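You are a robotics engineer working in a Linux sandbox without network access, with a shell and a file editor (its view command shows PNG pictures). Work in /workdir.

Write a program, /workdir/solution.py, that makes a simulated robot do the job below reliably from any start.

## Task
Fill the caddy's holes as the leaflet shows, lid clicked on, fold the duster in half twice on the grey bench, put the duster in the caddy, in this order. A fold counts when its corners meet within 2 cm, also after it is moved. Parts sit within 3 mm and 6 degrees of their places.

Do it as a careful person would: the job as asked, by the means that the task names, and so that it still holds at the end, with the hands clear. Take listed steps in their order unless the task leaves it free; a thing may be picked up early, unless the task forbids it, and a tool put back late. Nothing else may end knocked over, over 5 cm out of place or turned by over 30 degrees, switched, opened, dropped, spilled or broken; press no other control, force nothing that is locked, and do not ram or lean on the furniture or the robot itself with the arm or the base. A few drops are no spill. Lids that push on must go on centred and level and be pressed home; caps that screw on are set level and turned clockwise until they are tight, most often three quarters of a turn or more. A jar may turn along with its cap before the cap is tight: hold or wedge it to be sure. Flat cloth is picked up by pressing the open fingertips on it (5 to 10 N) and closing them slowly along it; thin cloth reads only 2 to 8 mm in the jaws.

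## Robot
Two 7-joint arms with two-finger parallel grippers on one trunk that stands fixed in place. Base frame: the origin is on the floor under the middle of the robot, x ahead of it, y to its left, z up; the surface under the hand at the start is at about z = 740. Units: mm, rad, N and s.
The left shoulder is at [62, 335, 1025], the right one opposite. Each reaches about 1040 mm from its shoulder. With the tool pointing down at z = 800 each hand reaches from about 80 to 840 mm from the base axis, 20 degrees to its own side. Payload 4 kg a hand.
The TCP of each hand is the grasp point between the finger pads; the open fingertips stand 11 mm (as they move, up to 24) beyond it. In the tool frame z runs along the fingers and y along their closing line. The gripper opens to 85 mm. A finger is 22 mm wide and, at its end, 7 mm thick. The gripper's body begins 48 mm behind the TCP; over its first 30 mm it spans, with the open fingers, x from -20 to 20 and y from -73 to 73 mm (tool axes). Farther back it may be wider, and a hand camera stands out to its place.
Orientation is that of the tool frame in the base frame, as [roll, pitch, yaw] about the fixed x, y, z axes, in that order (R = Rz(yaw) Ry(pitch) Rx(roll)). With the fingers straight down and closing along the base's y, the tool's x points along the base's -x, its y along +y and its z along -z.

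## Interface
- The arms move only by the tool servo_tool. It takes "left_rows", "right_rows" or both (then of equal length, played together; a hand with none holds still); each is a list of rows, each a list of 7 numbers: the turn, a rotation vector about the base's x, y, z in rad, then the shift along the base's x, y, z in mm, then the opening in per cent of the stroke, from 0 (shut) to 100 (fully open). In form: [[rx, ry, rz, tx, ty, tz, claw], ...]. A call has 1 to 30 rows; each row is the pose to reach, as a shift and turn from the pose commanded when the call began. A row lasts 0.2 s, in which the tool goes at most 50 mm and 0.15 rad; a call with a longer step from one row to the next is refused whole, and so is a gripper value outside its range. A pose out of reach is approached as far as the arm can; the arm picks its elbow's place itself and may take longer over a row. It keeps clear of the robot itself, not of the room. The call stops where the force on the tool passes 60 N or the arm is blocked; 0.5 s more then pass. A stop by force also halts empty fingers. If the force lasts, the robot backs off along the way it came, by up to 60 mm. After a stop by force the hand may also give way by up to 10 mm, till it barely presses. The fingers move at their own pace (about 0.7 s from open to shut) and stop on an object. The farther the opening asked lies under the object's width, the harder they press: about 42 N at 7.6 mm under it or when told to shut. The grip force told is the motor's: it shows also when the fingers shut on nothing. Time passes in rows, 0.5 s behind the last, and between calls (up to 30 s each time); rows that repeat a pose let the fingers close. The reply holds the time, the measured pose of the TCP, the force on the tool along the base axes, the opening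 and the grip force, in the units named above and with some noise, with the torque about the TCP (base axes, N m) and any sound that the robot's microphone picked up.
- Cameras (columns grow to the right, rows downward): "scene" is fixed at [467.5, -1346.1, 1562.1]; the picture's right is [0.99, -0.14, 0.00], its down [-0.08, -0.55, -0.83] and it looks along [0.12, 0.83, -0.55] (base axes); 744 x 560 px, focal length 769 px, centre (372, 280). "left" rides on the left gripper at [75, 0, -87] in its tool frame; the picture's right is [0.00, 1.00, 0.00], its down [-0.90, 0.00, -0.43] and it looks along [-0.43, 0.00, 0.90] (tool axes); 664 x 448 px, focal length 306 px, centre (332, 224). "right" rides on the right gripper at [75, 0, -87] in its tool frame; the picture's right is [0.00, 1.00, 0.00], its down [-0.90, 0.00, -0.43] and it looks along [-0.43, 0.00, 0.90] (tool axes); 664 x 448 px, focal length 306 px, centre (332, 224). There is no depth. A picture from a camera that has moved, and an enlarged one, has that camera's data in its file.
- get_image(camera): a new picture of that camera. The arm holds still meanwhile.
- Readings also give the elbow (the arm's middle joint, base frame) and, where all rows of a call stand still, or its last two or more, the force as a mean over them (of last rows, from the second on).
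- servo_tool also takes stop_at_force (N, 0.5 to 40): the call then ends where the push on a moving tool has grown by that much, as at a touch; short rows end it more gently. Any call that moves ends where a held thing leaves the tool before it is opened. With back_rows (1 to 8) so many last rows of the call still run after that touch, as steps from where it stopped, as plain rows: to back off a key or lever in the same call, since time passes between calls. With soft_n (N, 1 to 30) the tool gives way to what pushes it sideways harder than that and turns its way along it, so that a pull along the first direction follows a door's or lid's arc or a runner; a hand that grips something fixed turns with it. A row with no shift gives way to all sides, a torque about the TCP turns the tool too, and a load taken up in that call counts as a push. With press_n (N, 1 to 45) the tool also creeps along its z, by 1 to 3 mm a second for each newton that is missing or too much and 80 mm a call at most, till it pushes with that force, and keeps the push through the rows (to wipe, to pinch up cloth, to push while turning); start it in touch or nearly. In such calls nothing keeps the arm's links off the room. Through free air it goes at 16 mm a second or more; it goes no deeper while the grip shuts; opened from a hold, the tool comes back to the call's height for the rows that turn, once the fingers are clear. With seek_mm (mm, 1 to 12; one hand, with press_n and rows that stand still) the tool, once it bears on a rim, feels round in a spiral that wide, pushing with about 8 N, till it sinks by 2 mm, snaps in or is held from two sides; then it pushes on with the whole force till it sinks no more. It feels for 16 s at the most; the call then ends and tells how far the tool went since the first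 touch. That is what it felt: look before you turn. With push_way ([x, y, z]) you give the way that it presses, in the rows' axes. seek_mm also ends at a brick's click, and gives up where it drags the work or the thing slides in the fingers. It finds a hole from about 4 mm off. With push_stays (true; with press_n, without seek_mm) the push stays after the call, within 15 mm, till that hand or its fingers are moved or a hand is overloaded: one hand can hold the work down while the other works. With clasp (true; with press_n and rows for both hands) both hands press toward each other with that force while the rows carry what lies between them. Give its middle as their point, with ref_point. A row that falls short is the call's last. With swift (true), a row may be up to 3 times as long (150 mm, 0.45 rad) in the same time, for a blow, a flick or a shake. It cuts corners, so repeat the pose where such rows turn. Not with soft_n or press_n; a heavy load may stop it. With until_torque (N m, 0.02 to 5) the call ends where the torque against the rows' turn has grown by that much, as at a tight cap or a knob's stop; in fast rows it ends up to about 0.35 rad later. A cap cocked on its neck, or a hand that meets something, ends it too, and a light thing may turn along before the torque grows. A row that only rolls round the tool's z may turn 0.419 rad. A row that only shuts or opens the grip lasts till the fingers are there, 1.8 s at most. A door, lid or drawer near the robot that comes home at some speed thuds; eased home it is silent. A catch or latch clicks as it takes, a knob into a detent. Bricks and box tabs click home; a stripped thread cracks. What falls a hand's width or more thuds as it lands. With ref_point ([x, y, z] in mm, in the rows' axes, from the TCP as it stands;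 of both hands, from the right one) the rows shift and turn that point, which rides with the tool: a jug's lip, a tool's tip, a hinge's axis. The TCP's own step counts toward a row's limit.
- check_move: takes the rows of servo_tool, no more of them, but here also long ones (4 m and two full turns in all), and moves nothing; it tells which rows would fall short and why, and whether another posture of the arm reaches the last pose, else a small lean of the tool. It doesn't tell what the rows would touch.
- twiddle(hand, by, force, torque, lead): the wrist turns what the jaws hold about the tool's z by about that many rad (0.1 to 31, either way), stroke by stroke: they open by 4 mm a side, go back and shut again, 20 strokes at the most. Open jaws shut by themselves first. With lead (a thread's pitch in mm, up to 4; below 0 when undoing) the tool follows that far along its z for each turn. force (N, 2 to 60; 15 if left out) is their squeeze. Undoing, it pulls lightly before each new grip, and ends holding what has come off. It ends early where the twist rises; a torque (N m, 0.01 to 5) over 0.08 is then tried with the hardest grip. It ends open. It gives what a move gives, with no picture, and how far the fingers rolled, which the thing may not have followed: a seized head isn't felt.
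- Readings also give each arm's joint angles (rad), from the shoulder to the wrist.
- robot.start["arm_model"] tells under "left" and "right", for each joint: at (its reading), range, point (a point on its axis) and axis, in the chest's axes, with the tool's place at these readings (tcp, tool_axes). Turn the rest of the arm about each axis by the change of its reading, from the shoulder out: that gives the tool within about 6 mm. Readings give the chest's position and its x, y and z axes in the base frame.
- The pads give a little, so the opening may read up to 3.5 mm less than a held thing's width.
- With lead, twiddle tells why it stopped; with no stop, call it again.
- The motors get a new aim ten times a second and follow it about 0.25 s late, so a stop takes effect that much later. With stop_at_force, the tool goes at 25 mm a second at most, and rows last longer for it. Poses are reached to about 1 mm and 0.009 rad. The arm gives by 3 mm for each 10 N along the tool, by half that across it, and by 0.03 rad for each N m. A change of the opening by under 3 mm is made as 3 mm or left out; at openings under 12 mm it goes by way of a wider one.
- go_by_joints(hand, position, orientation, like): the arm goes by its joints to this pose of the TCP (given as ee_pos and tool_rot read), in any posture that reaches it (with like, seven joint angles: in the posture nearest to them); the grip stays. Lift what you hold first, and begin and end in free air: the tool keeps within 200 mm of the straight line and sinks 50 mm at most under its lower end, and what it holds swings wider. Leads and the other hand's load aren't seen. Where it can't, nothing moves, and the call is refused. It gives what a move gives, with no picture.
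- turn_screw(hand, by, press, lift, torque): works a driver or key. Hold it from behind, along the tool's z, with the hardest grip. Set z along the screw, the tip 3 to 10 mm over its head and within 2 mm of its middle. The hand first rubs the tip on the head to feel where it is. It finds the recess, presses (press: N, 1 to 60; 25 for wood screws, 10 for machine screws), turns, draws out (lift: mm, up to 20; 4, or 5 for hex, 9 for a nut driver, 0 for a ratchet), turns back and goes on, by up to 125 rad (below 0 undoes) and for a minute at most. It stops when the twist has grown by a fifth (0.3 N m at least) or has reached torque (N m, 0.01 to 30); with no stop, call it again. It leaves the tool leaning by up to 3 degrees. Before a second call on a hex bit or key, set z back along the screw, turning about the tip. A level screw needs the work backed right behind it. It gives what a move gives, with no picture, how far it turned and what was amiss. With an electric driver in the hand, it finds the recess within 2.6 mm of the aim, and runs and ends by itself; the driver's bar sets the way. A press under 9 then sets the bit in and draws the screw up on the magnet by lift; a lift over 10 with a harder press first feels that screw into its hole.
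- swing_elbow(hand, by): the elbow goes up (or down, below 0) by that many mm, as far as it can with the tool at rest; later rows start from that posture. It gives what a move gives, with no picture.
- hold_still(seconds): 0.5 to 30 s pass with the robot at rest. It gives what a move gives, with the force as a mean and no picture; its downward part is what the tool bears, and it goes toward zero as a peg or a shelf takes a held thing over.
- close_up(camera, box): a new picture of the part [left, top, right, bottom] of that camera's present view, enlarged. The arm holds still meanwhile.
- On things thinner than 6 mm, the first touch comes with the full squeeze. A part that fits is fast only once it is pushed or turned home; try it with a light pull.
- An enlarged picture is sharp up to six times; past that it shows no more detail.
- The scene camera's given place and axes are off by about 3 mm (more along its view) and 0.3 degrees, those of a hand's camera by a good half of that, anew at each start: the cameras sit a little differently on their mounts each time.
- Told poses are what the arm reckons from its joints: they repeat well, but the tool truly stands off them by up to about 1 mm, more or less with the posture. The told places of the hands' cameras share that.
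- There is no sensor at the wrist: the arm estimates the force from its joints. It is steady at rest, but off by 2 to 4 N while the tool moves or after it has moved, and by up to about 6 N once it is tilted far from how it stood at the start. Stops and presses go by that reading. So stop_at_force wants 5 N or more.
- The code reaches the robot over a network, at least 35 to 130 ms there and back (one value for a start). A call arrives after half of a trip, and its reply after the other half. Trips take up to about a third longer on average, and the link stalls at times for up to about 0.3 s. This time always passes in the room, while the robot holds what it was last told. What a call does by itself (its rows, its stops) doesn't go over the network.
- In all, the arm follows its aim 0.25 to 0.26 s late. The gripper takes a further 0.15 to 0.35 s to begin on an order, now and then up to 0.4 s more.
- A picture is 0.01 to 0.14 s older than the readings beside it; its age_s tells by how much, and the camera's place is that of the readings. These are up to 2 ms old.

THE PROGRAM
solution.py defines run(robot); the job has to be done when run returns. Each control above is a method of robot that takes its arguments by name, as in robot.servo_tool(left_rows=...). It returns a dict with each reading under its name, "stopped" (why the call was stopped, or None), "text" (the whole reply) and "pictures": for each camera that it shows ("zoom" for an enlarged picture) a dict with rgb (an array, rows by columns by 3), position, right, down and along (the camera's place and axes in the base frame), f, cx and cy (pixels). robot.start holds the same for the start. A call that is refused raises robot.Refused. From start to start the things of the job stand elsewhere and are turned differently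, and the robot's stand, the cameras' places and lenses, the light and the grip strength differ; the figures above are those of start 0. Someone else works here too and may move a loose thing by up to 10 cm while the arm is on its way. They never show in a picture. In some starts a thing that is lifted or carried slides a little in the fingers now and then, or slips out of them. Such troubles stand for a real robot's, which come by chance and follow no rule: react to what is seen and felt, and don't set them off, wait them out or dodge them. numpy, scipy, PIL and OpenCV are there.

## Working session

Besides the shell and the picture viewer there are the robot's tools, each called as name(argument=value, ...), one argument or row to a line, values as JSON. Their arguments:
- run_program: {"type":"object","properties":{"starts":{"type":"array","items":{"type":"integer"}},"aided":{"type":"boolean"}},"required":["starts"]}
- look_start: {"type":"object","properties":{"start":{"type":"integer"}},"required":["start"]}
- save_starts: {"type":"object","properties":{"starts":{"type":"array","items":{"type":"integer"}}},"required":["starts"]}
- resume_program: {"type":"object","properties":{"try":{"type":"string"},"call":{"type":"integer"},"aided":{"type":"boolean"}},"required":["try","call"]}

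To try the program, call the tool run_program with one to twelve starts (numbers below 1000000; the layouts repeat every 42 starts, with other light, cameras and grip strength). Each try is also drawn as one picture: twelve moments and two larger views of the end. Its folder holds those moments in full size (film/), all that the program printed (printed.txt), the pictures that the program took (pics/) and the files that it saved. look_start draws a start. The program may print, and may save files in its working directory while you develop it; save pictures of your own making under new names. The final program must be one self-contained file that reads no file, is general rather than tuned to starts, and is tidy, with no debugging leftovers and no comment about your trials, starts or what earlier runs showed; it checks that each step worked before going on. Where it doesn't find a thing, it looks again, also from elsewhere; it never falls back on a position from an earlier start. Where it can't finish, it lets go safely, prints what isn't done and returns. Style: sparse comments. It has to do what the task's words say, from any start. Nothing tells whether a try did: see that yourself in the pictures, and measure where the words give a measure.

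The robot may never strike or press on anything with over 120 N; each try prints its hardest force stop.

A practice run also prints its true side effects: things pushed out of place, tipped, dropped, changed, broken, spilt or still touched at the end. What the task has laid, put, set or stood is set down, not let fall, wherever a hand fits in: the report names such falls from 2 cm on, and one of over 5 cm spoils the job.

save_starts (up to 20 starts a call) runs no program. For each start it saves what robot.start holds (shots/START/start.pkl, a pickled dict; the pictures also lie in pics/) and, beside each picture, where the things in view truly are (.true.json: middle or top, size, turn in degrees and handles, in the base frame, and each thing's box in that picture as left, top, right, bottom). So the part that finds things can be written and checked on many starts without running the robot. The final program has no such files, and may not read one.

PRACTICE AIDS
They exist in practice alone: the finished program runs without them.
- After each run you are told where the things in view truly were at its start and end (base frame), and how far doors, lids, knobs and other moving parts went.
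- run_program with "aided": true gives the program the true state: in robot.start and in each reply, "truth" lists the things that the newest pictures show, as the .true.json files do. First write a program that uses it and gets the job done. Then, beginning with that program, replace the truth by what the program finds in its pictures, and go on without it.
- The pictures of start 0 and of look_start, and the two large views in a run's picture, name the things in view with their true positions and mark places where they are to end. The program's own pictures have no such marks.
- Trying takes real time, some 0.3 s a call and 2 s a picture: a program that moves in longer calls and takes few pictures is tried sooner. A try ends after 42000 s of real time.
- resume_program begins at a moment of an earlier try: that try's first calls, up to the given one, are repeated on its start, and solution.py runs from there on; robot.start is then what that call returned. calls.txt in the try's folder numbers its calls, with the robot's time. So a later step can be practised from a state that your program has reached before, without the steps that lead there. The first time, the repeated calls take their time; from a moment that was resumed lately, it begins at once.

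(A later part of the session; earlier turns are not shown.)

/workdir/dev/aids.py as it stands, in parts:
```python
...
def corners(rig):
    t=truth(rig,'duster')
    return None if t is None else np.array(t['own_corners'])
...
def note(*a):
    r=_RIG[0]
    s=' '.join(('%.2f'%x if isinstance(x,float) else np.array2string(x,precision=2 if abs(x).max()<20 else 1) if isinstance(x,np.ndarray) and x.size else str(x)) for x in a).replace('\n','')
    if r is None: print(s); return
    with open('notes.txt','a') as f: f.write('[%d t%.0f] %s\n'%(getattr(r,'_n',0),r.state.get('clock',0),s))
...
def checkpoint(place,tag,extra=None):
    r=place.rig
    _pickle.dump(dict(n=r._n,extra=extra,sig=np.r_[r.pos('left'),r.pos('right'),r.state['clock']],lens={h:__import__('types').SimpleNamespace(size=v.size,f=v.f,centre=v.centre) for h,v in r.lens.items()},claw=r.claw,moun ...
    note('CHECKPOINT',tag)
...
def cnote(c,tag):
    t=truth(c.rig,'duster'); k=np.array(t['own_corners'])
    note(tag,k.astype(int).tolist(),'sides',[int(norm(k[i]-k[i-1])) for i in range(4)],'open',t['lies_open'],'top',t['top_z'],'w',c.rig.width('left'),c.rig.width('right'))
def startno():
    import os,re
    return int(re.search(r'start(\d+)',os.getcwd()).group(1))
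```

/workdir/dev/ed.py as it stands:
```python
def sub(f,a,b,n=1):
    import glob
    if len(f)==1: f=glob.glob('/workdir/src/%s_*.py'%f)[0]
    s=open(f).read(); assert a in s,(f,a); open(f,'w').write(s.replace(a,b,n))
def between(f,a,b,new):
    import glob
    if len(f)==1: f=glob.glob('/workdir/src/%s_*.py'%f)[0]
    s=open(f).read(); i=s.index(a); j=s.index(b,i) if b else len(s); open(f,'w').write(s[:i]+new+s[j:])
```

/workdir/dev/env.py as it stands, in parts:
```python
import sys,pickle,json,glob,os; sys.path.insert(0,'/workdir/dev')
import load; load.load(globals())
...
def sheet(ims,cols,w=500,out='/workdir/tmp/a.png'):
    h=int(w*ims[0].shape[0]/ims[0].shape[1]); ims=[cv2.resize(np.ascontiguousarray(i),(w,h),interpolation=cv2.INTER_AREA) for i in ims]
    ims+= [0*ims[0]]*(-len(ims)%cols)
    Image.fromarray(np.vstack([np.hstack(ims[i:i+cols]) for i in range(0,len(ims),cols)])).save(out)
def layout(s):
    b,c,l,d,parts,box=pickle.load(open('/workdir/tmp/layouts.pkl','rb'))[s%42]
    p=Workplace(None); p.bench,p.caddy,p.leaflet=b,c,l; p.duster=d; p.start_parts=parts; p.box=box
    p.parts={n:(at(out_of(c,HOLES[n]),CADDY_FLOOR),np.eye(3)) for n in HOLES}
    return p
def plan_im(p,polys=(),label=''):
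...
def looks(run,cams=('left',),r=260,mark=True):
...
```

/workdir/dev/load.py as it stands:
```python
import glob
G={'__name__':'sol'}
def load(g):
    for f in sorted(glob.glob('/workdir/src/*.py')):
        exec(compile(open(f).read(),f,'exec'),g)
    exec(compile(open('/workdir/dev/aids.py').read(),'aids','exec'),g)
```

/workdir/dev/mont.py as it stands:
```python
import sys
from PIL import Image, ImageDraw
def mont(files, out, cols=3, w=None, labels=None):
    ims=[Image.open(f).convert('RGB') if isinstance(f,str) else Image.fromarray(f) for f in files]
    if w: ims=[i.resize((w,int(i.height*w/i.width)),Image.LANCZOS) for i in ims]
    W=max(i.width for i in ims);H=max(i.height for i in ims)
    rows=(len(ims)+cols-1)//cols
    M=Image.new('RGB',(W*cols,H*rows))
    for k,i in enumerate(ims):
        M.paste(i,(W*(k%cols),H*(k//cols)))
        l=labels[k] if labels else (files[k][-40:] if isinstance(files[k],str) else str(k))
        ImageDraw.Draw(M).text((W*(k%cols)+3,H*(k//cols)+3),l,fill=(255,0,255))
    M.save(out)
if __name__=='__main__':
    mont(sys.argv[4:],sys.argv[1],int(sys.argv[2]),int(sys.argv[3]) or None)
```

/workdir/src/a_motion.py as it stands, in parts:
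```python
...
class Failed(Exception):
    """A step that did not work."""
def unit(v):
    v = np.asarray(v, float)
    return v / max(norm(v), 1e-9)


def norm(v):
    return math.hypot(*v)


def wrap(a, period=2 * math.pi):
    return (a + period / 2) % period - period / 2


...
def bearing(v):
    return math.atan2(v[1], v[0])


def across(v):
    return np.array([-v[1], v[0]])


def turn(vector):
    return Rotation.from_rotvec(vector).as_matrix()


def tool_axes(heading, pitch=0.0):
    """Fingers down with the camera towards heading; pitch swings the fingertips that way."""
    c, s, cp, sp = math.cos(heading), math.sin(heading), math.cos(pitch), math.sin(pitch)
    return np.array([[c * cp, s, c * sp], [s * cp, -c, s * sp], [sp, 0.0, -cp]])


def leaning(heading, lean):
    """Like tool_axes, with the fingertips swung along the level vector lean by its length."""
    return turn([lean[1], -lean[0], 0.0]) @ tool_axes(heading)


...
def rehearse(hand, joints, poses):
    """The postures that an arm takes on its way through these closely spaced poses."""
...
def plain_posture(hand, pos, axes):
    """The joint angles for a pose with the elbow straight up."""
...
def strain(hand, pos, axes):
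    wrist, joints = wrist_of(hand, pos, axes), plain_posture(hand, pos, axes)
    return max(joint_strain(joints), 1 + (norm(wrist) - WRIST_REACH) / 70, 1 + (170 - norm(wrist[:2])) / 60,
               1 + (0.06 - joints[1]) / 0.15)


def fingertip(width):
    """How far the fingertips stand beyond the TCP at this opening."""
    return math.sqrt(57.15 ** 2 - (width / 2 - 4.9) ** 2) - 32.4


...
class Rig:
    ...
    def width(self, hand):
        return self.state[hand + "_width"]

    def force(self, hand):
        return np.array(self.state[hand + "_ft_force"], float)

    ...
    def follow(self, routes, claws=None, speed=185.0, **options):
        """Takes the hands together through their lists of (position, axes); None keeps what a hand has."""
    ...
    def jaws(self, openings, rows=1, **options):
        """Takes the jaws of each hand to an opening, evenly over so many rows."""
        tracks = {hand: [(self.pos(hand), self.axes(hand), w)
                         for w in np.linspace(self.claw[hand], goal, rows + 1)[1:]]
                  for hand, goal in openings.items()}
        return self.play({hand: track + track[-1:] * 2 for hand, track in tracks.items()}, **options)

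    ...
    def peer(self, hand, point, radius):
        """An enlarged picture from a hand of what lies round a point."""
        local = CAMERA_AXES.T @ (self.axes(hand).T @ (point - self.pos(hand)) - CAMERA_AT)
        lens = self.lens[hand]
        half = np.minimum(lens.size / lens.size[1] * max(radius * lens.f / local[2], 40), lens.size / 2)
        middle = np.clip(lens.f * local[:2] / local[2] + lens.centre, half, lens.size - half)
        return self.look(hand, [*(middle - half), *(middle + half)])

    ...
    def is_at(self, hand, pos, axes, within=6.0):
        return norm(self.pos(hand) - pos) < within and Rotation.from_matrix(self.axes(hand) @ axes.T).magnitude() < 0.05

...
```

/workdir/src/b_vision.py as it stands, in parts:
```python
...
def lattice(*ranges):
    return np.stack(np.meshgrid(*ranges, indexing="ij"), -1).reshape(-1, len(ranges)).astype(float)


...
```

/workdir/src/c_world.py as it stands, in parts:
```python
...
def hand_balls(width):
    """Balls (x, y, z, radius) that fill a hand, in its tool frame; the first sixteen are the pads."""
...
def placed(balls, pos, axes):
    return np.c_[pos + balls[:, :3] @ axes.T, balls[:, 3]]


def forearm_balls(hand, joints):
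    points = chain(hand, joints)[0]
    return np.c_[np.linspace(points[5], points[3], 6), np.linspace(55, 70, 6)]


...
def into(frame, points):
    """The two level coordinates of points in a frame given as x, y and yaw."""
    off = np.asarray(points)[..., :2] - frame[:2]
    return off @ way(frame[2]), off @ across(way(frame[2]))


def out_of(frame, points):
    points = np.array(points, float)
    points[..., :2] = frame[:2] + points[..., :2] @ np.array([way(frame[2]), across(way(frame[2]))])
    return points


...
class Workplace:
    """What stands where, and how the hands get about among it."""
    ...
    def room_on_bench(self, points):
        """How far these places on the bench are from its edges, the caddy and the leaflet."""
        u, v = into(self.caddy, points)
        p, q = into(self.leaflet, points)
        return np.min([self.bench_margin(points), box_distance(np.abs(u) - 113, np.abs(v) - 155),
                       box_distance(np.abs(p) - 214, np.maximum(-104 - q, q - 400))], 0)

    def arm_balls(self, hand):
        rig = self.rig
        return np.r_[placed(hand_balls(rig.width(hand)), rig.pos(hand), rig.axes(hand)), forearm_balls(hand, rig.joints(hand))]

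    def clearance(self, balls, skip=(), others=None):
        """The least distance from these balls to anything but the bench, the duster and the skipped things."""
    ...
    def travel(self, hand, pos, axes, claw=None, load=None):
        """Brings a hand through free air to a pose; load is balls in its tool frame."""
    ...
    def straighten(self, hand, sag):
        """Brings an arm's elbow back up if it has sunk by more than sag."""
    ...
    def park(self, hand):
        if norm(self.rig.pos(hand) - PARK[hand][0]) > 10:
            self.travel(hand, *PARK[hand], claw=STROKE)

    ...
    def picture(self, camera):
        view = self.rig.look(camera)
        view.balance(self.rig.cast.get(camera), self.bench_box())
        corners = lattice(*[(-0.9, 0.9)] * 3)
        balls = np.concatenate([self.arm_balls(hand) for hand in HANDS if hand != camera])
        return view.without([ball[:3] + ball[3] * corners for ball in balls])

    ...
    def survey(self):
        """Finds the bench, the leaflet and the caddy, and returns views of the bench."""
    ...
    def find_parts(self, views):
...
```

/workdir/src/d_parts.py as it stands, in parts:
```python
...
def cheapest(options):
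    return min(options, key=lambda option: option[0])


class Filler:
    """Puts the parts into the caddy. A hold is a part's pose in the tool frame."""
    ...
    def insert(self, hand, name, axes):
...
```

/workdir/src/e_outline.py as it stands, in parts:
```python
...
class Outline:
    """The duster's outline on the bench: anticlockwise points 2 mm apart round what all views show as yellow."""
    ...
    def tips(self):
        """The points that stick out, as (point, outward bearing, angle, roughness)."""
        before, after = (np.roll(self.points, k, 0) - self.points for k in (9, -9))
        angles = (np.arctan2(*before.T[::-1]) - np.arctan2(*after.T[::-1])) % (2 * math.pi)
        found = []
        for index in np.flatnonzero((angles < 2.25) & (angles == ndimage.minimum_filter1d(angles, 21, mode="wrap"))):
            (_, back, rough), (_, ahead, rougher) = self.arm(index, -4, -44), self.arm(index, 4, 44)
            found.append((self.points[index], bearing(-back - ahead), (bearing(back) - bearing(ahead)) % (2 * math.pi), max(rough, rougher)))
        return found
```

```bash
cd /workdir
cat > src/f_cloth.py <<'E'
DOWN = [0, 0, -1]
DRAG = 70.0


def tip_pose(tip, axes, width=2.0):
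    """The pose of a hand whose fingertips are at a point."""
    return tip - fingertip(width) * axes[:, 2] + (8 * abs(axes[2, 0]) + (width / 2 + 6) * abs(axes[2, 1])) * UP, axes


def gap(balls, others):
    return float((np.linalg.norm(balls[:, None, :3] - others[:, :3], axis=2) - others[:, 3] - balls[:, 3:]).min())


def posed_arm(hand, pos, axes, width, joints=None):
    joints = plain_posture(hand, pos, axes) if joints is None else joints
    return np.r_[placed(hand_balls(width), pos, axes), forearm_balls(hand, joints)]


def moved(spot, start, goal):
    """Where a spot (x, y, yaw) gets to as it rides with a frame from start to goal."""
    return at(out_of(goal, into(start, spot)), spot[2] + goal[2] - start[2])


def carrying(hand, spot, height):
    """The cost and the pose of the most upright easy way to have the fingertips over a spot (x, y, heading)."""
    outward = unit(spot[:2] - SHOULDER[hand][:2])
    poses = [(abs(lean), tip_pose(at(spot, BENCH_Z + height), leaning(spot[2], lean * outward))) for lean in np.arange(-4, 12) / 10]
    return cheapest([(lean + 2 * strain(hand, *pose) ** 6, pose) for lean, pose in poses])


class Hands:
    """Pinches cloth up, carries it and lets it go. A spot is x, y and the heading of a hand."""

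    def __init__(self, place):
        self.place, self.rig = place, place.rig
        self.opening = 50.0

    def tip(self, hand):
        return self.rig.pos(hand) + fingertip(self.rig.width(hand)) * self.rig.axes(hand)[:, 2]

    def fault(self, routes, width):
        """By how much the arms would miss their room or their reach on these routes."""
        rig, tracks = self.rig, {hand: [] for hand in routes}
        for legs in zip(*(rig.legs(hand, goals) for hand, goals in routes.items())):
            count = max(2 + int(length / 35 + angle / 0.25) for _, length, angle in legs)
            for hand, (pose, _, _) in zip(routes, legs):
                tracks[hand] += map(pose, np.linspace(0, 1, count)[1:])
        arms, worst = {hand: itertools.repeat(self.place.arm_balls(hand)) for hand in HANDS}, 0.0
        for hand, poses in tracks.items():
            postures = rehearse(hand, rig.joints(hand), poses)
            arms[hand] = [posed_arm(hand, *pose, width, joints) for pose, joints in zip(poses, postures)]
            worst = max(worst, 2 - self.place.clearance(np.concatenate(arms[hand])), 60 * (max(map(joint_strain, postures)) - 1.3))
        return max(worst, 12 - min(map(gap, arms["left"], arms["right"])))

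    def go(self, poses, claw):
        """Brings empty hands to their poses, together if they can."""
        for hand in poses:
            self.place.straighten(hand, 25)
        routes = {hand: [pose] for hand, pose in poses.items()}
        if self.fault(routes, STROKE) <= 0:
            self.rig.follow(routes, dict.fromkeys(poses, claw))
        for hand in sorted(poses, key=lambda hand: -gap(posed_arm(hand, *poses[hand], claw), self.place.arm_balls(OTHER[hand]))):
            if not self.rig.is_at(hand, *poses[hand]):
                self.place.travel(hand, *poses[hand], claw=claw)

    def stances(self, hand, spot):
        """The ways to set a hand's fingertips on a spot, as (cost, axes, balls)."""
        found = []
        for pitch in (0, 0.2, -0.2, 0.4, -0.4, 0.6, -0.6, 0.8):
            pos, axes = tip_pose(at(spot, BENCH_Z), tool_axes(spot[2], pitch), self.opening)
            effort = max(strain(hand, pos, axes), strain(hand, pos + 70 * UP, axes))
            if effort < 1:
                balls = posed_arm(hand, pos, axes, self.opening)
                room = self.place.clearance(balls)
                if room > 4:
                    found.append((1.5 * effort ** 2 + 2 * abs(pitch) + max(0, 15 - room) / 6, axes, balls))
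        return found

    def plan(self, spots, ends):
        """The cost and the (spot, axes) of the best pinches at these spots, or half a turn from them, that can be taken to the ends."""
        choices = []
        for hand, spot in spots.items():
            choices.append([])
            for swing in ([0, 0, 0], [0, 0, math.pi]):
                later = carrying(hand, ends[hand] + swing, 0)[0]
                roll = wrap(spot[2] + swing[2] - bearing(spot[:2] - SHOULDER[hand][:2]))
                last = roll + ends[hand][2] - spot[2] - wrap(bearing(ends[hand] - SHOULDER[hand]) - bearing(spot - SHOULDER[hand]))
                if later < 2.5 and abs(last) < 2.5:
                    later += 0.2 * (abs(roll) + abs(last))
                    choices[-1] += [(cost + later, spot + swing, *rest) for cost, *rest in self.stances(hand, spot + swing)]
        for chosen in sorted(itertools.product(*choices), key=lambda some: sum(option[0] for option in some)):
            if len(chosen) == 1 or gap(chosen[0][3], chosen[1][3]) > 30:
                return sum(option[0] for option in chosen), {hand: option[1:3] for hand, option in zip(spots, chosen)}
        return math.inf, None

    def over(self, plan, height):
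        return {hand: tip_pose(at(spot, BENCH_Z + height), axes, self.opening) for hand, (spot, axes) in plan.items()}

    def pinch(self, plan, force=7):
        rig = self.rig
        self.go({**PARK, **self.over(plan, 70)}, self.opening)
        for height, speed in ((7, 80), (1, 14)):
            rig.follow({hand: [pose] for hand, pose in self.over(plan, height).items()}, speed=speed)
        rig.jaws(dict.fromkeys(plan, self.opening), 1, press_n=force, push_way=DOWN)
        rig.jaws(dict.fromkeys(plan, 0), 10, press_n=force, push_way=DOWN)
        note("pinched", *[np.r_[self.tip(h)[2], rig.force(h)[2], rig.axes(h)[2, 0], rig.width(h)] for h in plan])
        note("", *[rig.peer(h, self.tip(h), 55) and "" for h in plan])
        rig.follow({hand: [(rig.pos(hand) + 20 * UP, None)] for hand in plan}, speed=60)
        self.check_hold(plan)

    def check_hold(self, hands):
        if min(map(self.rig.width, hands)) < 0.5:
            raise Failed("the duster is not in the jaws")

    def sweep(self, stops, speed=130, **options):
        """Carries the cloth through stops, each a height and the spots of the holding hands."""
        routes = {hand: [carrying(hand, spots[hand], height)[1] for height, spots in stops] for hand in stops[0][1]}
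        if self.fault(routes, 2) > 0:
            raise Failed("the arms have no room to carry the duster")
        self.rig.follow(routes, speed=speed, **options)
        self.check_hold(routes)
        if not options and not all(self.rig.is_at(hand, *poses[-1], 12) for hand, poses in routes.items()):
            raise Failed("the hands did not reach their places")

    def release(self, hands, press=4):
        """Opens the fingers on the bench, which spreads what they pinched, and lifts them."""
        rig = self.rig
        rig.follow({hand: [tip_pose(at(self.tip(hand), BENCH_Z + 2), rig.axes(hand))] for hand in hands}, speed=40)
        rig.jaws(dict.fromkeys(hands, self.opening + 6), 8, press_n=press, push_way=DOWN)
        rig.follow({hand: [(rig.pos(hand) + 80 * UP, None)] for hand in hands})
        note("", *[rig.peer(h, at(self.tip(h), BENCH_Z), 70) and "" for h in hands])

    def let_go(self):
        """Sets down whatever the hands hold of the duster."""
        rig = self.rig
        shut = [hand for hand in HANDS if rig.claw[hand] < 5]
        if shut:
            low = min(self.tip(hand)[2] for hand in shut) - BENCH_Z - 30
            for drop in np.arange(low, 0, -40) if max(map(rig.width, shut)) > 0.5 else ():
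                routes = {hand: [(rig.pos(hand) - drop * UP, None)] for hand in shut}
                if self.fault(routes, 50) <= 0:
                    rig.follow(routes, speed=120)
                    break
            rig.jaws(dict.fromkeys(shut, 50), 3)
        rig.follow({hand: [(at(rig.pos(hand), max(rig.pos(hand)[2], 870)), None)] for hand in HANDS})
E
cat > src/g_duster.py <<'E'
HALF = CLOTH / 2
MODE = 0


class Duster:
    """Spreads the duster, folds it and puts it away. An edge or a corner is a frame whose yaw points off the cloth."""

    def __init__(self, place):
        self.place, self.rig, self.hands = place, place.rig, Hands(place)
        self.middle = place.heap.mean(0)
        self.tried = []
        square = lattice(*[np.linspace(-HALF, HALF, 7)] * 2)
        reaches = [(hand, (u, 125 * SIDE[hand]), 640) for hand in HANDS for u in (-125, 125)]
        self.square = self.best_frame(square, lattice([HALF + 50], (-HALF, 0, HALF)), reaches, np.arange(-0.6, 0.61, 0.15))
        kite = [(0, 0), (-200, 130), (-200, -130), (-330, 70), (-330, -70), (-400, 0)]
        self.kites = {}
        for hand in HANDS:
            reaches = [(hand, (0, 0), 640), (hand, (-460, 0), 860), (OTHER[hand], (-380, 0), 680), (OTHER[hand], (-220, 0), 640)]
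            self.kites[hand] = self.best_frame(kite, [(-450, 0)], reaches, SIDE[hand] * np.arange(0.9, 2.9, 0.16))

    def best_frame(self, cover, swept, reaches, yaws):
        """The frame on the bench in which these points have the most room and the hands reach their points best."""
        place = self.place
        frames = lattice(np.arange(280, 860, 12), np.arange(-420, 620, 16), yaws)

        def spots(point):
            c, s = np.cos(frames[:, 2]), np.sin(frames[:, 2])
            return frames[:, :2] + np.c_[c * point[0] - s * point[1], s * point[0] + c * point[1]]
        cost = 0.3 * (frames[:, 2] - np.median(yaws)) ** 2
        for points, wanted, scale in ((cover, 45, 16), (swept, 20, 40)):
            cost += (np.maximum(wanted - np.min([place.room_on_bench(spots(p)) for p in points], 0), 0) / scale) ** 2
        for hand, point, reach in reaches:
            far = np.linalg.norm(spots(point) - SHOULDER[hand][:2], axis=1)
            cost += (np.maximum(far - reach, 0) / 60) ** 2 + (np.maximum(400 - far, 0) / 60) ** 2 + far / 3000
        return frames[np.argmin(cost)]

    def lookout(self, hand, point):
        options = []
        for back, height in itertools.product(np.arange(-120, 500, 40), (440, 380)):
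            camera = at(point + [-30, 170 * SIDE[hand]], BENCH_Z + height)
            camera[:2] -= back * unit((camera - SHOULDER[hand])[:2])
            sight = unit(at(point, BENCH_Z) - camera)
            axes = turn(np.cross(-UP, sight)) @ tool_axes(bearing(camera - SHOULDER[hand]) / 2, 0.2)
            pos = camera - axes @ CAMERA_AT
            options.append((abs(back) / 100 - height / 100 + 30 * max(strain(hand, pos, axes) - 0.7, 0), pos, axes))
        return cheapest(options)[1:]

    def look(self):
        self.hands.go({hand: self.lookout(hand, self.middle) for hand in HANDS}, STROKE)
        outline = Outline([self.place.picture(hand) for hand in HANDS], self.middle)
        self.middle = outline.middle
        return outline

    def corner_spot(self, tip, outward, edge=None):
        if MODE == 0 or edge is None and MODE == 2:
            return at(tip - 36 * way(outward), outward + math.pi / 2)
        if MODE == 1 or edge is None:
            return at(tip - 36 * way(outward), outward)
        side = math.copysign(math.pi / 4, wrap(outward - edge))
        a, b = (32, 17) if MODE == 2 else (17, 32)
        return at(tip - a * way(outward - side) - b * way(outward + side), outward + (side if MODE == 2 else -side))

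    def doubt(self, tip):
        point, _, angle, roughness = tip[:4]
        return 2 * abs(angle - math.pi / 2) + 0.5 * roughness + sum(norm(point - spot) < 25 for spot in self.tried)

    def edge_passes(self, outline, tips):
        """Ways to take the duster by two neighbouring corners and lay it out, as (cost, tips, spots, start, goal, length)."""
        for first, second in itertools.permutations(tips, 2):
            chord, run = norm(second[0] - first[0]), 2 * ((second[4] - first[4]) % len(outline.points))
            start = at((first[0] + second[0]) / 2, bearing(second[0] - first[0]) - math.pi / 2)
            skew = abs(wrap(first[1] - start[2] + math.pi / 4)) + abs(wrap(second[1] - start[2] - math.pi / 4))
            if 215 < chord < CLOTH + 15 and run < CLOTH + 60:
                cost = self.doubt(first) + self.doubt(second) + skew + max(0, CLOTH - 10 - run) / 25
                for hands, yaw in ((HANDS[::-1], self.square[2]), (HANDS, self.square[2] + math.pi)):
                    swing = wrap(yaw - start[2])
                    spots = {hand: self.corner_spot(*tip[:2], start[2]) for hand, tip in zip(hands, (first, second))}
                    if abs(swing) < 1.9:
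                        goal = at(self.square[:2] + HALF * way(yaw), start[2] + swing)
                        yield cost + 0.3 * swing ** 2, (first, second), spots, start, goal, CLOTH

    def corner_passes(self, outline, tips):
        """Ways to take the duster by one corner and trail it out."""
        for tip, hand in itertools.product(tips, HANDS):
            start, goal = at(tip[0], tip[1]), self.kites[hand]
            goal = at(goal, start[2] + wrap(goal[2] - start[2]))
            cost = 6.5 + 0.5 * self.doubt(tip) - norm(tip[0] - outline.middle) / 150
            yield cost, (tip,), {hand: self.corner_spot(*tip[:2])}, start, goal, 1.41 * CLOTH

    def lay_out(self, outline):
        """Takes the duster up by the likeliest corners and lays it out again."""
        tips, best = outline.tips(), (math.inf,)
        passes = [*self.edge_passes(outline, tips), *self.corner_passes(outline, tips)]
        for cost, held, spots, start, goal, length in sorted(passes, key=lambda option: option[0]):
            if cost < best[0]:
                effort, plan = self.hands.plan(spots, {hand: moved(spot, start, goal) for hand, spot in spots.items()})
                best = cheapest([best, (cost + 0.25 * effort, held, plan, start, goal, length)])
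        if best[0] == math.inf:
            raise Failed("no hand gets at a corner of the duster")
        cost, held, plan, start, goal, length = best
        note("PASS", list(plan), cost, [tipinfo(self.rig, t) for t in held], start, goal)
        self.tried = self.tried[-5:] + [tip[0] for tip in held]
        self.hands.pinch(plan)
        spots = {hand: spot for hand, (spot, _) in plan.items()}
        length += np.mean([into(start, spot)[0] for spot in spots.values()])

        def stop(frame, height, back=0.0):
            frame = frame - at(back * way(frame[2]), 0)
            return height, {hand: moved(spot, start, frame) for hand, spot in spots.items()}
        first = goal - at((length + DRAG) * way(goal[2]), 0)
        above = at((start[:2] + outline.middle) / 2, start[2])
        self.hands.sweep([stop(above + t * (first - above), h * length + 25) for t, h in ((0, 0.5), (0.33, 0.9), (0.67, 1), (1, 1))])
        if len(held) == 2:
            slack = CLOTH - 4 - norm(held[0][0] - held[1][0])
            for spot in spots.values():
                spot[:2] += slack / 2 * np.sign(into(start, spot)[1]) * across(way(start[2]))
            self.hands.sweep([stop(first, length + 25)], 25, stop_at_force=6)
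            for hand, spot in spots.items():
                spot[:2] = moved(self.hands.tip(hand), first, start)[:2]
        cnote(self, "hang F %s" % (self.rig.force("left") - self.rig.force("right")))
        self.hands.sweep([stop(goal, length - 45, length + DRAG - 95), stop(goal, 25, 30), stop(goal, 6)], 110)
        cnote(self, "laid")
        self.hands.release(plan)

    def spread(self):
        for attempt in range(7):
            try:
                outline = self.look()
                cnote(self, "LOOK %d area %.2f" % (attempt, outline.area / CLOTH ** 2))
                if outline.area > 0.96 * CLOTH ** 2:
                    return outline
                self.lay_out(outline)
            except Failed as trouble:
                note("TROUBLE", trouble)
                self.hands.let_go()
        raise Failed("the duster could not be spread")
E
python3 - <<'E'
import sys; sys.path.insert(0,'/workdir/dev')
from ed import *
sub('e',"max(rough, rougher)))","max(rough, rougher), index))")
open('/workdir/dev/aids.py','a').write('''
def tipinfo(rig,t):
    k=corners(rig); d=np.linalg.norm(k[:,:2]-t[0],axis=1); j=int(d.argmin())
    return (j,int(d[j]),int(math.degrees(t[2])),round(float(t[3]),1))
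''')
E
cat > tmp/t8.py <<'E'
exec(open('/workdir/dev/env.py').read())
import time
ims=[]
for s in range(42):
    p=layout(s); p.heap=p.duster[None,:2]; t=time.time(); d=Duster(p); t=time.time()-t
    sq=out_of(d.square,[(150,150),(150,-150),(-150,-150),(-150,150)])
    ks=[out_of(d.kites[h],[(0,0),(-200,130),(-400,0),(-200,-130)]) for h in HANDS]
    cs=[]
    for e in (0,math.pi):
        y=d.square[2]+e; fr=at(d.square[:2]+150*way(y),y)
        sp={h:at(out_of(fr,[-32,133*SIDE[h]*(1 if e==0 else -1)]),y+math.pi/2) for h in HANDS}
        c,pl=d.hands.plan(sp,sp); cs.append(c)
        cs.append(sum(carrying(h,sp[h]-at(340*way(y),0),295)[0] for h in HANDS))
    for h in HANDS: cs.append(carrying(h,at(out_of(d.kites[h],[-490,0]),0),410)[0])
    ims.append(plan_im(p,[sq]+ks,'%d: '%s+' '.join('%.1f'%c for c in cs)))
print(t)
sheet(ims,7,280)
E
python3 tmp/t8.py
```

```text
0.13202333450317383
```

View /workdir/tmp/a.png

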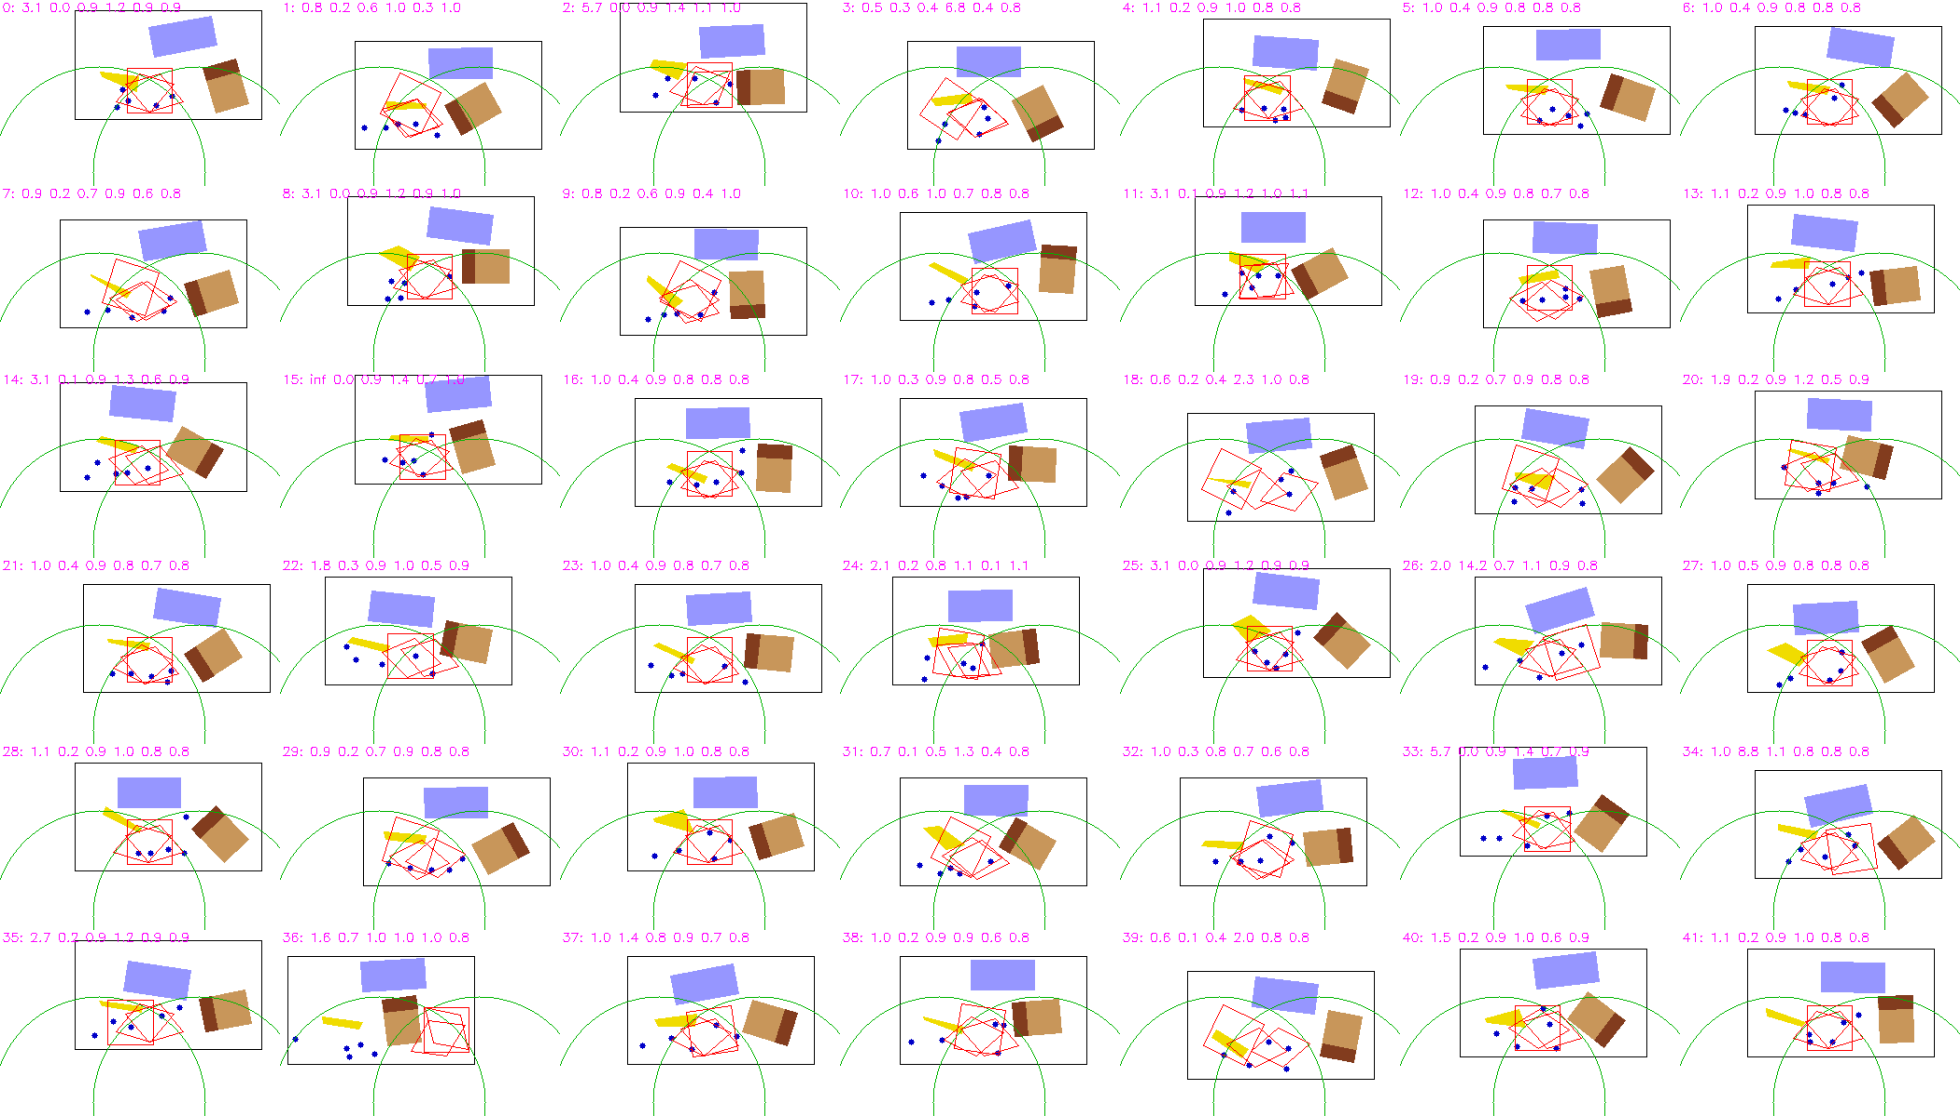

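```bash
cd /workdir; cat > solution.py <<'E'
import os; os.environ['OPENBLAS_NUM_THREADS']='1'
import sys; sys.path.insert(0,'/workdir/dev')
import load; load.load(globals())
def run(robot):
    global MODE
    MODE=[5,6,10,13,16,23,30,41].index(startno())%4
    place=Workplace(Rig(robot))
    place.find_parts(place.survey())
    f=Filler(place)
    for n in PARTS:
        try: f.fit(n)
        except Failed as e: print('FAILED',e)
    for h in HANDS: place.park(h)
    checkpoint(place,'filled')
    d=Duster(place)
    try:
        d.spread(); checkpoint(place,'flat',d.middle)
    except Failed as e: print(e)
E
```

```text
(no output)
```

run_program(
  starts=[5,6,10,13,16,23,30,41],
  aided=true,
)

```text
start 5: the program ran to its end; ended at 509 s after 270 calls; force stops 0; side effects: none; picture: runs/018_start5/film.png
truly, at the start (base frame, mm): wooden caddy middle [559.0, -523.0, 757.0], turned 161.0 degrees; blue polish can middle [435.0, -126.0, 761.0], turned 12.0 degrees; white lime stick middle [447.0, -248.0, 768.0], turned 166.0 degrees; red rouge bar middle [406.0, 65.0, 771.0], turned 19.0 degrees; dabbing brush middle [371.0, -206.0, 781.0], turned -175.0 degrees; can lid middle [479.0, -22.0, 745.0], turned -36.0 degrees; duster middle [637.0, 156.0, 760.0], its own corners [[661.0, 252.0, 741.0], [633.0, 172.0, 741.0], [598.0, 20.0, 741.0], [677.0, 135.0, 741.0]], 21% lying open; grey bench top [675.0, -180.0, 740.0], turned -90.0 degrees; caddy top [546.0, -562.0, 746.0], turned 161.0 degrees
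truly, at the end (base frame, mm): wooden caddy middle [556.0, -523.0, 757.0], turned 162.0 degrees; blue polish can middle [662.0, -440.0, 767.0], turned 9.0 degrees; white lime stick middle [599.0, -418.0, 774.0], turned 132.0 degrees; red rouge bar middle [551.0, -402.0, 777.0], turned -108.0 degrees; dabbing brush middle [505.0, -388.0, 787.0], turned 151.0 degrees; can lid middle [662.0, -440.0, 786.0], turned -85.0 degrees; duster middle [496.0, -5.0, 748.0], its own corners [[438.0, 192.0, 741.0], [441.0, -28.0, 743.0], [593.0, -147.0, 752.0], [572.0, -51.0, 741.0]], 39% lying open; grey bench top [675.0, -180.0, 740.0], turned -90.0 degrees; caddy top [543.0, -563.0, 746.0], turned 162.0 degrees
the load left the fingers; trying again
the bar is not in the jaws; trying again
the duster could not be spread

start 6: the program ran to its end; ended at 277 s after 161 calls; force stops 0; side effects: pk cloth on the floor; picture: runs/018_start6/film.png
truly, at the start (base frame, mm): wooden caddy middle [544.0, -472.0, 757.0], turned -138.0 degrees; blue polish can middle [639.0, -86.0, 761.0], turned -46.0 degrees; white lime stick middle [558.0, -36.0, 768.0], turned -86.0 degrees; red rouge bar middle [445.0, 159.0, 771.0], turned 41.0 degrees; dabbing brush middle [457.0, 225.0, 781.0], turned -139.0 degrees; can lid middle [477.0, 288.0, 745.0], turned 11.0 degrees; duster middle [643.0, 153.0, 757.0], its own corners [[673.0, 258.0, 741.0], [668.0, 159.0, 741.0], [592.0, 7.0, 741.0], [685.0, 153.0, 762.0]], 22% lying open; grey bench top [675.0, -130.0, 740.0], turned -90.0 degrees; caddy top [572.0, -504.0, 746.0], turned -138.0 degrees
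truly, at the end (base frame, mm): wooden caddy middle [544.0, -473.0, 757.0], turned -138.0 degrees; blue polish can middle [524.0, -340.0, 767.0], turned -79.0 degrees; white lime stick middle [475.0, -384.0, 774.0], turned -74.0 degrees; red rouge bar middle [437.0, -417.0, 777.0], turned 41.0 degrees; dabbing brush middle [402.0, -449.0, 788.0], turned -143.0 degrees; can lid middle [524.0, -340.0, 786.0], turned 143.0 degrees; duster middle [277.0, 62.0, 20.0], its own corners [[167.0, 170.0, 47.0], [251.0, 2.0, 44.0], [338.0, 72.0, 1.0], [277.0, 72.0, 1.0]], 26% lying open; grey bench top [675.0, -130.0, 740.0], turned -90.0 degrees; caddy top [572.0, -504.0, 746.0], turned -138.0 degrees; leaflet middle [882.0, -220.0, 873.0], turned -100.0 degrees
the duster could not be spread

start 10: the program ran to its end; ended at 530 s after 261 calls; force stops 0; side effects: none; picture: runs/018_start10/film.png
truly, at the start (base frame, mm): wooden caddy middle [654.0, -453.0, 757.0], turned 87.0 degrees; blue polish can middle [428.0, 384.0, 761.0], turned -20.0 degrees; white lime stick middle [541.0, -124.0, 768.0], turned 54.0 degrees; red rouge bar middle [452.0, 267.0, 771.0], turned -150.0 degrees; dabbing brush middle [408.0, 97.0, 781.0], turned -88.0 degrees; can lid middle [499.0, 81.0, 745.0], turned 154.0 degrees; duster middle [650.0, 277.0, 759.0], its own corners [[697.0, 363.0, 741.0], [665.0, 270.0, 741.0], [554.0, 155.0, 741.0], [669.0, 221.0, 750.0]], 23% lying open; grey bench top [675.0, -30.0, 740.0], turned -90.0 degrees; caddy top [612.0, -450.0, 746.0], turned 87.0 degrees; leaflet middle [837.0, -86.0, 873.0], turned -77.0 degrees
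truly, at the end (base frame, mm): wooden caddy middle [646.0, -459.0, 757.0], turned 86.0 degrees; blue polish can middle [753.0, -540.0, 767.0], turned -112.0 degrees; white lime stick middle [758.0, -475.0, 774.0], turned -9.0 degrees; red rouge bar middle [762.0, -424.0, 777.0], turned 86.0 degrees; dabbing brush middle [764.0, -377.0, 787.0], turned 178.0 degrees; can lid middle [753.0, -540.0, 786.0], turned 105.0 degrees; duster middle [594.0, -113.0, 745.0], its own corners [[514.0, 32.0, 743.0], [572.0, -263.0, 741.0], [532.0, -277.0, 749.0], [543.0, 14.0, 743.0]], 48% lying open; grey bench top [675.0, -30.0, 740.0], turned -90.0 degrees; caddy top [604.0, -457.0, 746.0], turned 86.0 degrees; leaflet middle [837.0, -86.0, 873.0], turned -77.0 degrees
the load left the fingers; trying again
the duster could not be spread

start 13: the program ran to its end; ended at 560 s after 313 calls; force stops 0; side effects: pk cloth on the floor; picture: runs/018_start13/film.png
truly, at the start (base frame, mm): wooden caddy middle [542.0, -440.0, 757.0], turned -173.0 degrees; blue polish can middle [554.0, -23.0, 761.0], turned 65.0 degrees; white lime stick middle [631.0, -215.0, 768.0], turned 44.0 degrees; red rouge bar middle [515.0, 222.0, 771.0], turned -7.0 degrees; dabbing brush middle [598.0, -130.0, 781.0], turned 124.0 degrees; can lid middle [455.0, 336.0, 745.0], turned 67.0 degrees; duster middle [690.0, 265.0, 760.0], its own corners [[700.0, 367.0, 741.0], [730.0, 275.0, 741.0], [707.0, 113.0, 741.0], [611.0, 240.0, 761.0]], 24% lying open; grey bench top [725.0, -80.0, 740.0], turned -90.0 degrees; caddy top [547.0, -481.0, 746.0], turned -173.0 degrees
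truly, at the end (base frame, mm): wooden caddy middle [542.0, -440.0, 757.0], turned -173.0 degrees; blue polish can middle [603.0, -319.0, 767.0], turned 5.0 degrees; white lime stick middle [536.0, -326.0, 774.0], turned 38.0 degrees; red rouge bar middle [486.0, -332.0, 777.0], turned -83.0 degrees; dabbing brush middle [439.0, -338.0, 788.0], turned 112.0 degrees; can lid middle [603.0, -319.0, 786.0], turned 142.0 degrees; duster middle [305.0, 15.0, 15.0], its own corners [[365.0, -92.0, 1.0], [271.0, 102.0, 18.0], [246.0, 130.0, 1.0], [354.0, -46.0, 1.0]], 28% lying open; grey bench top [725.0, -80.0, 740.0], turned -90.0 degrees; caddy top [547.0, -481.0, 746.0], turned -173.0 degrees
the load left the fingers; trying again
the lid did not click on; trying again
the bar did not go into its hole; trying again
the load left the fingers; trying again
the load left the fingers; trying again
the load left the fingers; trying again
the duster could not be spread

start 16: the program crashed; ended at 22 s after 11 calls; force stops 0; side effects: none; picture: runs/018_start16/film.png
truly, at the start (base frame, mm): wooden caddy middle [566.0, -431.0, 757.0], turned 87.0 degrees; blue polish can middle [686.0, -219.0, 761.0], turned -88.0 degrees; white lime stick middle [539.0, -215.0, 768.0], turned -133.0 degrees; red rouge bar middle [455.0, 84.0, 771.0], turned -31.0 degrees; dabbing brush middle [474.0, -45.0, 781.0], turned -177.0 degrees; can lid middle [477.0, 266.0, 745.0], turned 28.0 degrees; duster middle [556.0, 157.0, 759.0], its own corners [[597.0, 254.0, 749.0], [560.0, 171.0, 741.0], [486.0, 25.0, 741.0], [577.0, 106.0, 742.0]], 22% lying open; grey bench top [675.0, -130.0, 740.0], turned -90.0 degrees; caddy top [524.0, -429.0, 746.0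], turned 87.0 degrees
truly, at the end (base frame, mm): wooden caddy middle [566.0, -431.0, 757.0], turned 87.0 degrees; blue polish can middle [686.0, -219.0, 761.0], turned -88.0 degrees; white lime stick middle [539.0, -215.0, 768.0], turned -133.0 degrees; red rouge bar middle [455.0, 84.0, 771.0], turned -31.0 degrees; dabbing brush middle [474.0, -45.0, 781.0], turned -177.0 degrees; can lid middle [477.0, 266.0, 745.0], turned 28.0 degrees; duster middle [556.0, 157.0, 759.0], its own corners [[597.0, 254.0, 749.0], [560.0, 171.0, 741.0], [486.0, 25.0, 741.0], [577.0, 106.0, 742.0]], 22% lying open; grey bench top [675.0, -130.0, 740.0], turned -90.0 degrees; caddy top [524.0, -429.0, 746.0], turned 87.0 degrees
Traceback (most recent call last):
  File "solution.py", line 8, in run
    place.find_parts(place.survey())
                     ~~~~~~~~~~~~^^
  File "/workdir/src/c_world.py", line 285, in survey
    views += [self.overlook(self.bench[:2] + [-170, y]) for y in (380, -40)]
              ~~~~~~~~~~~~~^^^^^^^^^^^^^^^^^^^^^^^^^^^^
  File "/workdir/src/c_world.py", line 253, in overlook
    self.travel(hand, *self.viewpoint(hand, point, height, unlike), claw=STROKE)
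    ~~~~~~~~~~~^^^^^^^^^^^^^^^^^^^^^^^^^^^^^^^^^^^^^^^^^^^^^^^^^^^^^^^^^^^^^^^^^
  File "/workdir/src/c_world.py", line 206, in travel
    raise Failed(f"the {hand} hand did not reach its place")
<run_path>.Failed: the left hand did not reach its place

start 23: the program ran to its end; ended at 440 s after 224 calls; force stops 0; side effects: none; picture: runs/018_start23/film.png
truly, at the start (base frame, mm): wooden caddy middle [579.0, -395.0, 757.0], turned 175.0 degrees; blue polish can middle [425.0, 250.0, 761.0], turned -20.0 degrees; white lime stick middle [438.0, 174.0, 768.0], turned -129.0 degrees; red rouge bar middle [493.0, 386.0, 771.0], turned 82.0 degrees; dabbing brush middle [381.0, -241.0, 781.0], turned 144.0 degrees; can lid middle [485.0, -103.0, 745.0], turned -158.0 degrees; duster middle [598.0, 232.0, 758.0], its own corners [[639.0, 336.0, 741.0], [602.0, 258.0, 741.0], [519.0, 102.0, 741.0], [639.0, 212.0, 752.0]], 23% lying open; grey bench top [675.0, -130.0, 740.0], turned -90.0 degrees; caddy top [575.0, -437.0, 746.0], turned 175.0 degrees
truly, at the end (base frame, mm): wooden caddy middle [581.0, -394.0, 757.0], turned 174.0 degrees; blue polish can middle [665.0, -289.0, 767.0], turned -19.0 degrees; white lime stick middle [600.0, -283.0, 774.0], turned 165.0 degrees; red rouge bar middle [550.0, -278.0, 777.0], turned -6.0 degrees; dabbing brush middle [502.0, -273.0, 787.0], turned 125.0 degrees; can lid middle [665.0, -289.0, 786.0], turned 165.0 degrees; duster middle [561.0, 19.0, 744.0], its own corners [[423.0, 180.0, 751.0], [688.0, 156.0, 746.0], [708.0, -127.0, 741.0], [412.0, -131.0, 748.0]], 84% lying open; grey bench top [675.0, -130.0, 740.0], turned -90.0 degrees; caddy top [577.0, -436.0, 746.0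], turned 174.0 degrees; leaflet middle [877.0, -70.0, 873.0], turned -87.0 degrees
the duster could not be spread

start 30: the program ran to its end; ended at 647 s after 351 calls; force stops 1, the hardest at 72 N; side effects: none; picture: runs/018_start30/film.png
truly, at the start (base frame, mm): wooden caddy middle [592.0, -447.0, 757.0], turned -162.0 degrees; blue polish can middle [618.0, -1.0, 761.0], turned 108.0 degrees; white lime stick middle [565.0, -140.0, 768.0], turned 17.0 degrees; red rouge bar middle [465.0, 362.0, 771.0], turned 79.0 degrees; dabbing brush middle [441.0, -33.0, 781.0], turned -175.0 degrees; can lid middle [502.0, 204.0, 745.0], turned 30.0 degrees; duster middle [689.0, 238.0, 756.0], its own corners [[724.0, 335.0, 741.0], [691.0, 255.0, 741.0], [633.0, 102.0, 741.0], [779.0, 184.0, 741.0]], 24% lying open; grey bench top [725.0, -80.0, 740.0], turned -90.0 degrees; caddy top [604.0, -487.0, 746.0], turned -162.0 degrees
truly, at the end (base frame, mm): wooden caddy middle [560.0, -454.0, 757.0], turned -162.0 degrees; blue polish can middle [594.0, -324.0, 767.0], turned -4.0 degrees; white lime stick middle [536.0, -343.0, 780.0], turned 29.0 degrees; red rouge bar middle [496.0, -357.0, 779.0], turned 18.0 degrees; dabbing brush middle [438.0, -376.0, 787.0], turned 158.0 degrees; can lid middle [594.0, -324.0, 786.0], turned 3.0 degrees; duster middle [524.0, -3.0, 745.0], its own corners [[667.0, 145.0, 743.0], [637.0, -162.0, 741.0], [405.0, -145.0, 743.0], [398.0, 135.0, 741.0]], 74% lying open; grey bench top [725.0, -80.0, 740.0], turned -90.0 degrees; caddy top [573.0, -494.0, 746.0], turned -162.0 degrees; leaflet middle [870.0, -109.0, 873.0], turned -91.0 degrees
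the load left the fingers; trying again
the bar is not where it was; trying again
the bar is not in the jaws; trying again
the bar did not go into its hole; trying again
the caddy is not where it was; trying again
the duster could not be spread

start 41: the program ran to its end; ended at 404 s after 210 calls; force stops 0; side effects: pk cloth on the floor; picture: runs/018_start41/film.png
truly, at the start (base frame, mm): wooden caddy middle [613.0, -445.0, 757.0], turned 91.0 degrees; blue polish can middle [463.0, -24.0, 761.0], turned 86.0 degrees; white lime stick middle [643.0, -195.0, 768.0], turned 60.0 degrees; red rouge bar middle [463.0, 125.0, 771.0], turned 129.0 degrees; dabbing brush middle [512.0, 132.0, 781.0], turned -118.0 degrees; can lid middle [591.0, -98.0, 745.0], turned -80.0 degrees; duster middle [650.0, 304.0, 759.0], its own corners [[689.0, 382.0, 741.0], [673.0, 309.0, 741.0], [595.0, 159.0, 744.0], [695.0, 253.0, 741.0]], 22% lying open; grey bench top [725.0, -80.0, 740.0], turned -90.0 degrees; caddy top [571.0, -446.0, 746.0], turned 91.0 degrees
truly, at the end (base frame, mm): wooden caddy middle [614.0, -443.0, 757.0], turned 91.0 degrees; blue polish can middle [728.0, -516.0, 767.0], turned 31.0 degrees; white lime stick middle [727.0, -450.0, 774.0], turned 1.0 degrees; red rouge bar middle [727.0, -399.0, 777.0], turned 1.0 degrees; dabbing brush middle [727.0, -352.0, 787.0], turned 152.0 degrees; can lid middle [728.0, -516.0, 786.0], turned -121.0 degrees; duster middle [323.0, 114.0, 16.0], its own corners [[413.0, 17.0, 21.0], [263.0, 97.0, 1.0], [278.0, 72.0, 1.0], [255.0, 230.0, 1.0]], 24% lying open; grey bench top [725.0, -80.0, 740.0], turned -90.0 degrees; caddy top [572.0, -443.0, 746.0], turned 91.0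 degrees
the duster could not be spread
```

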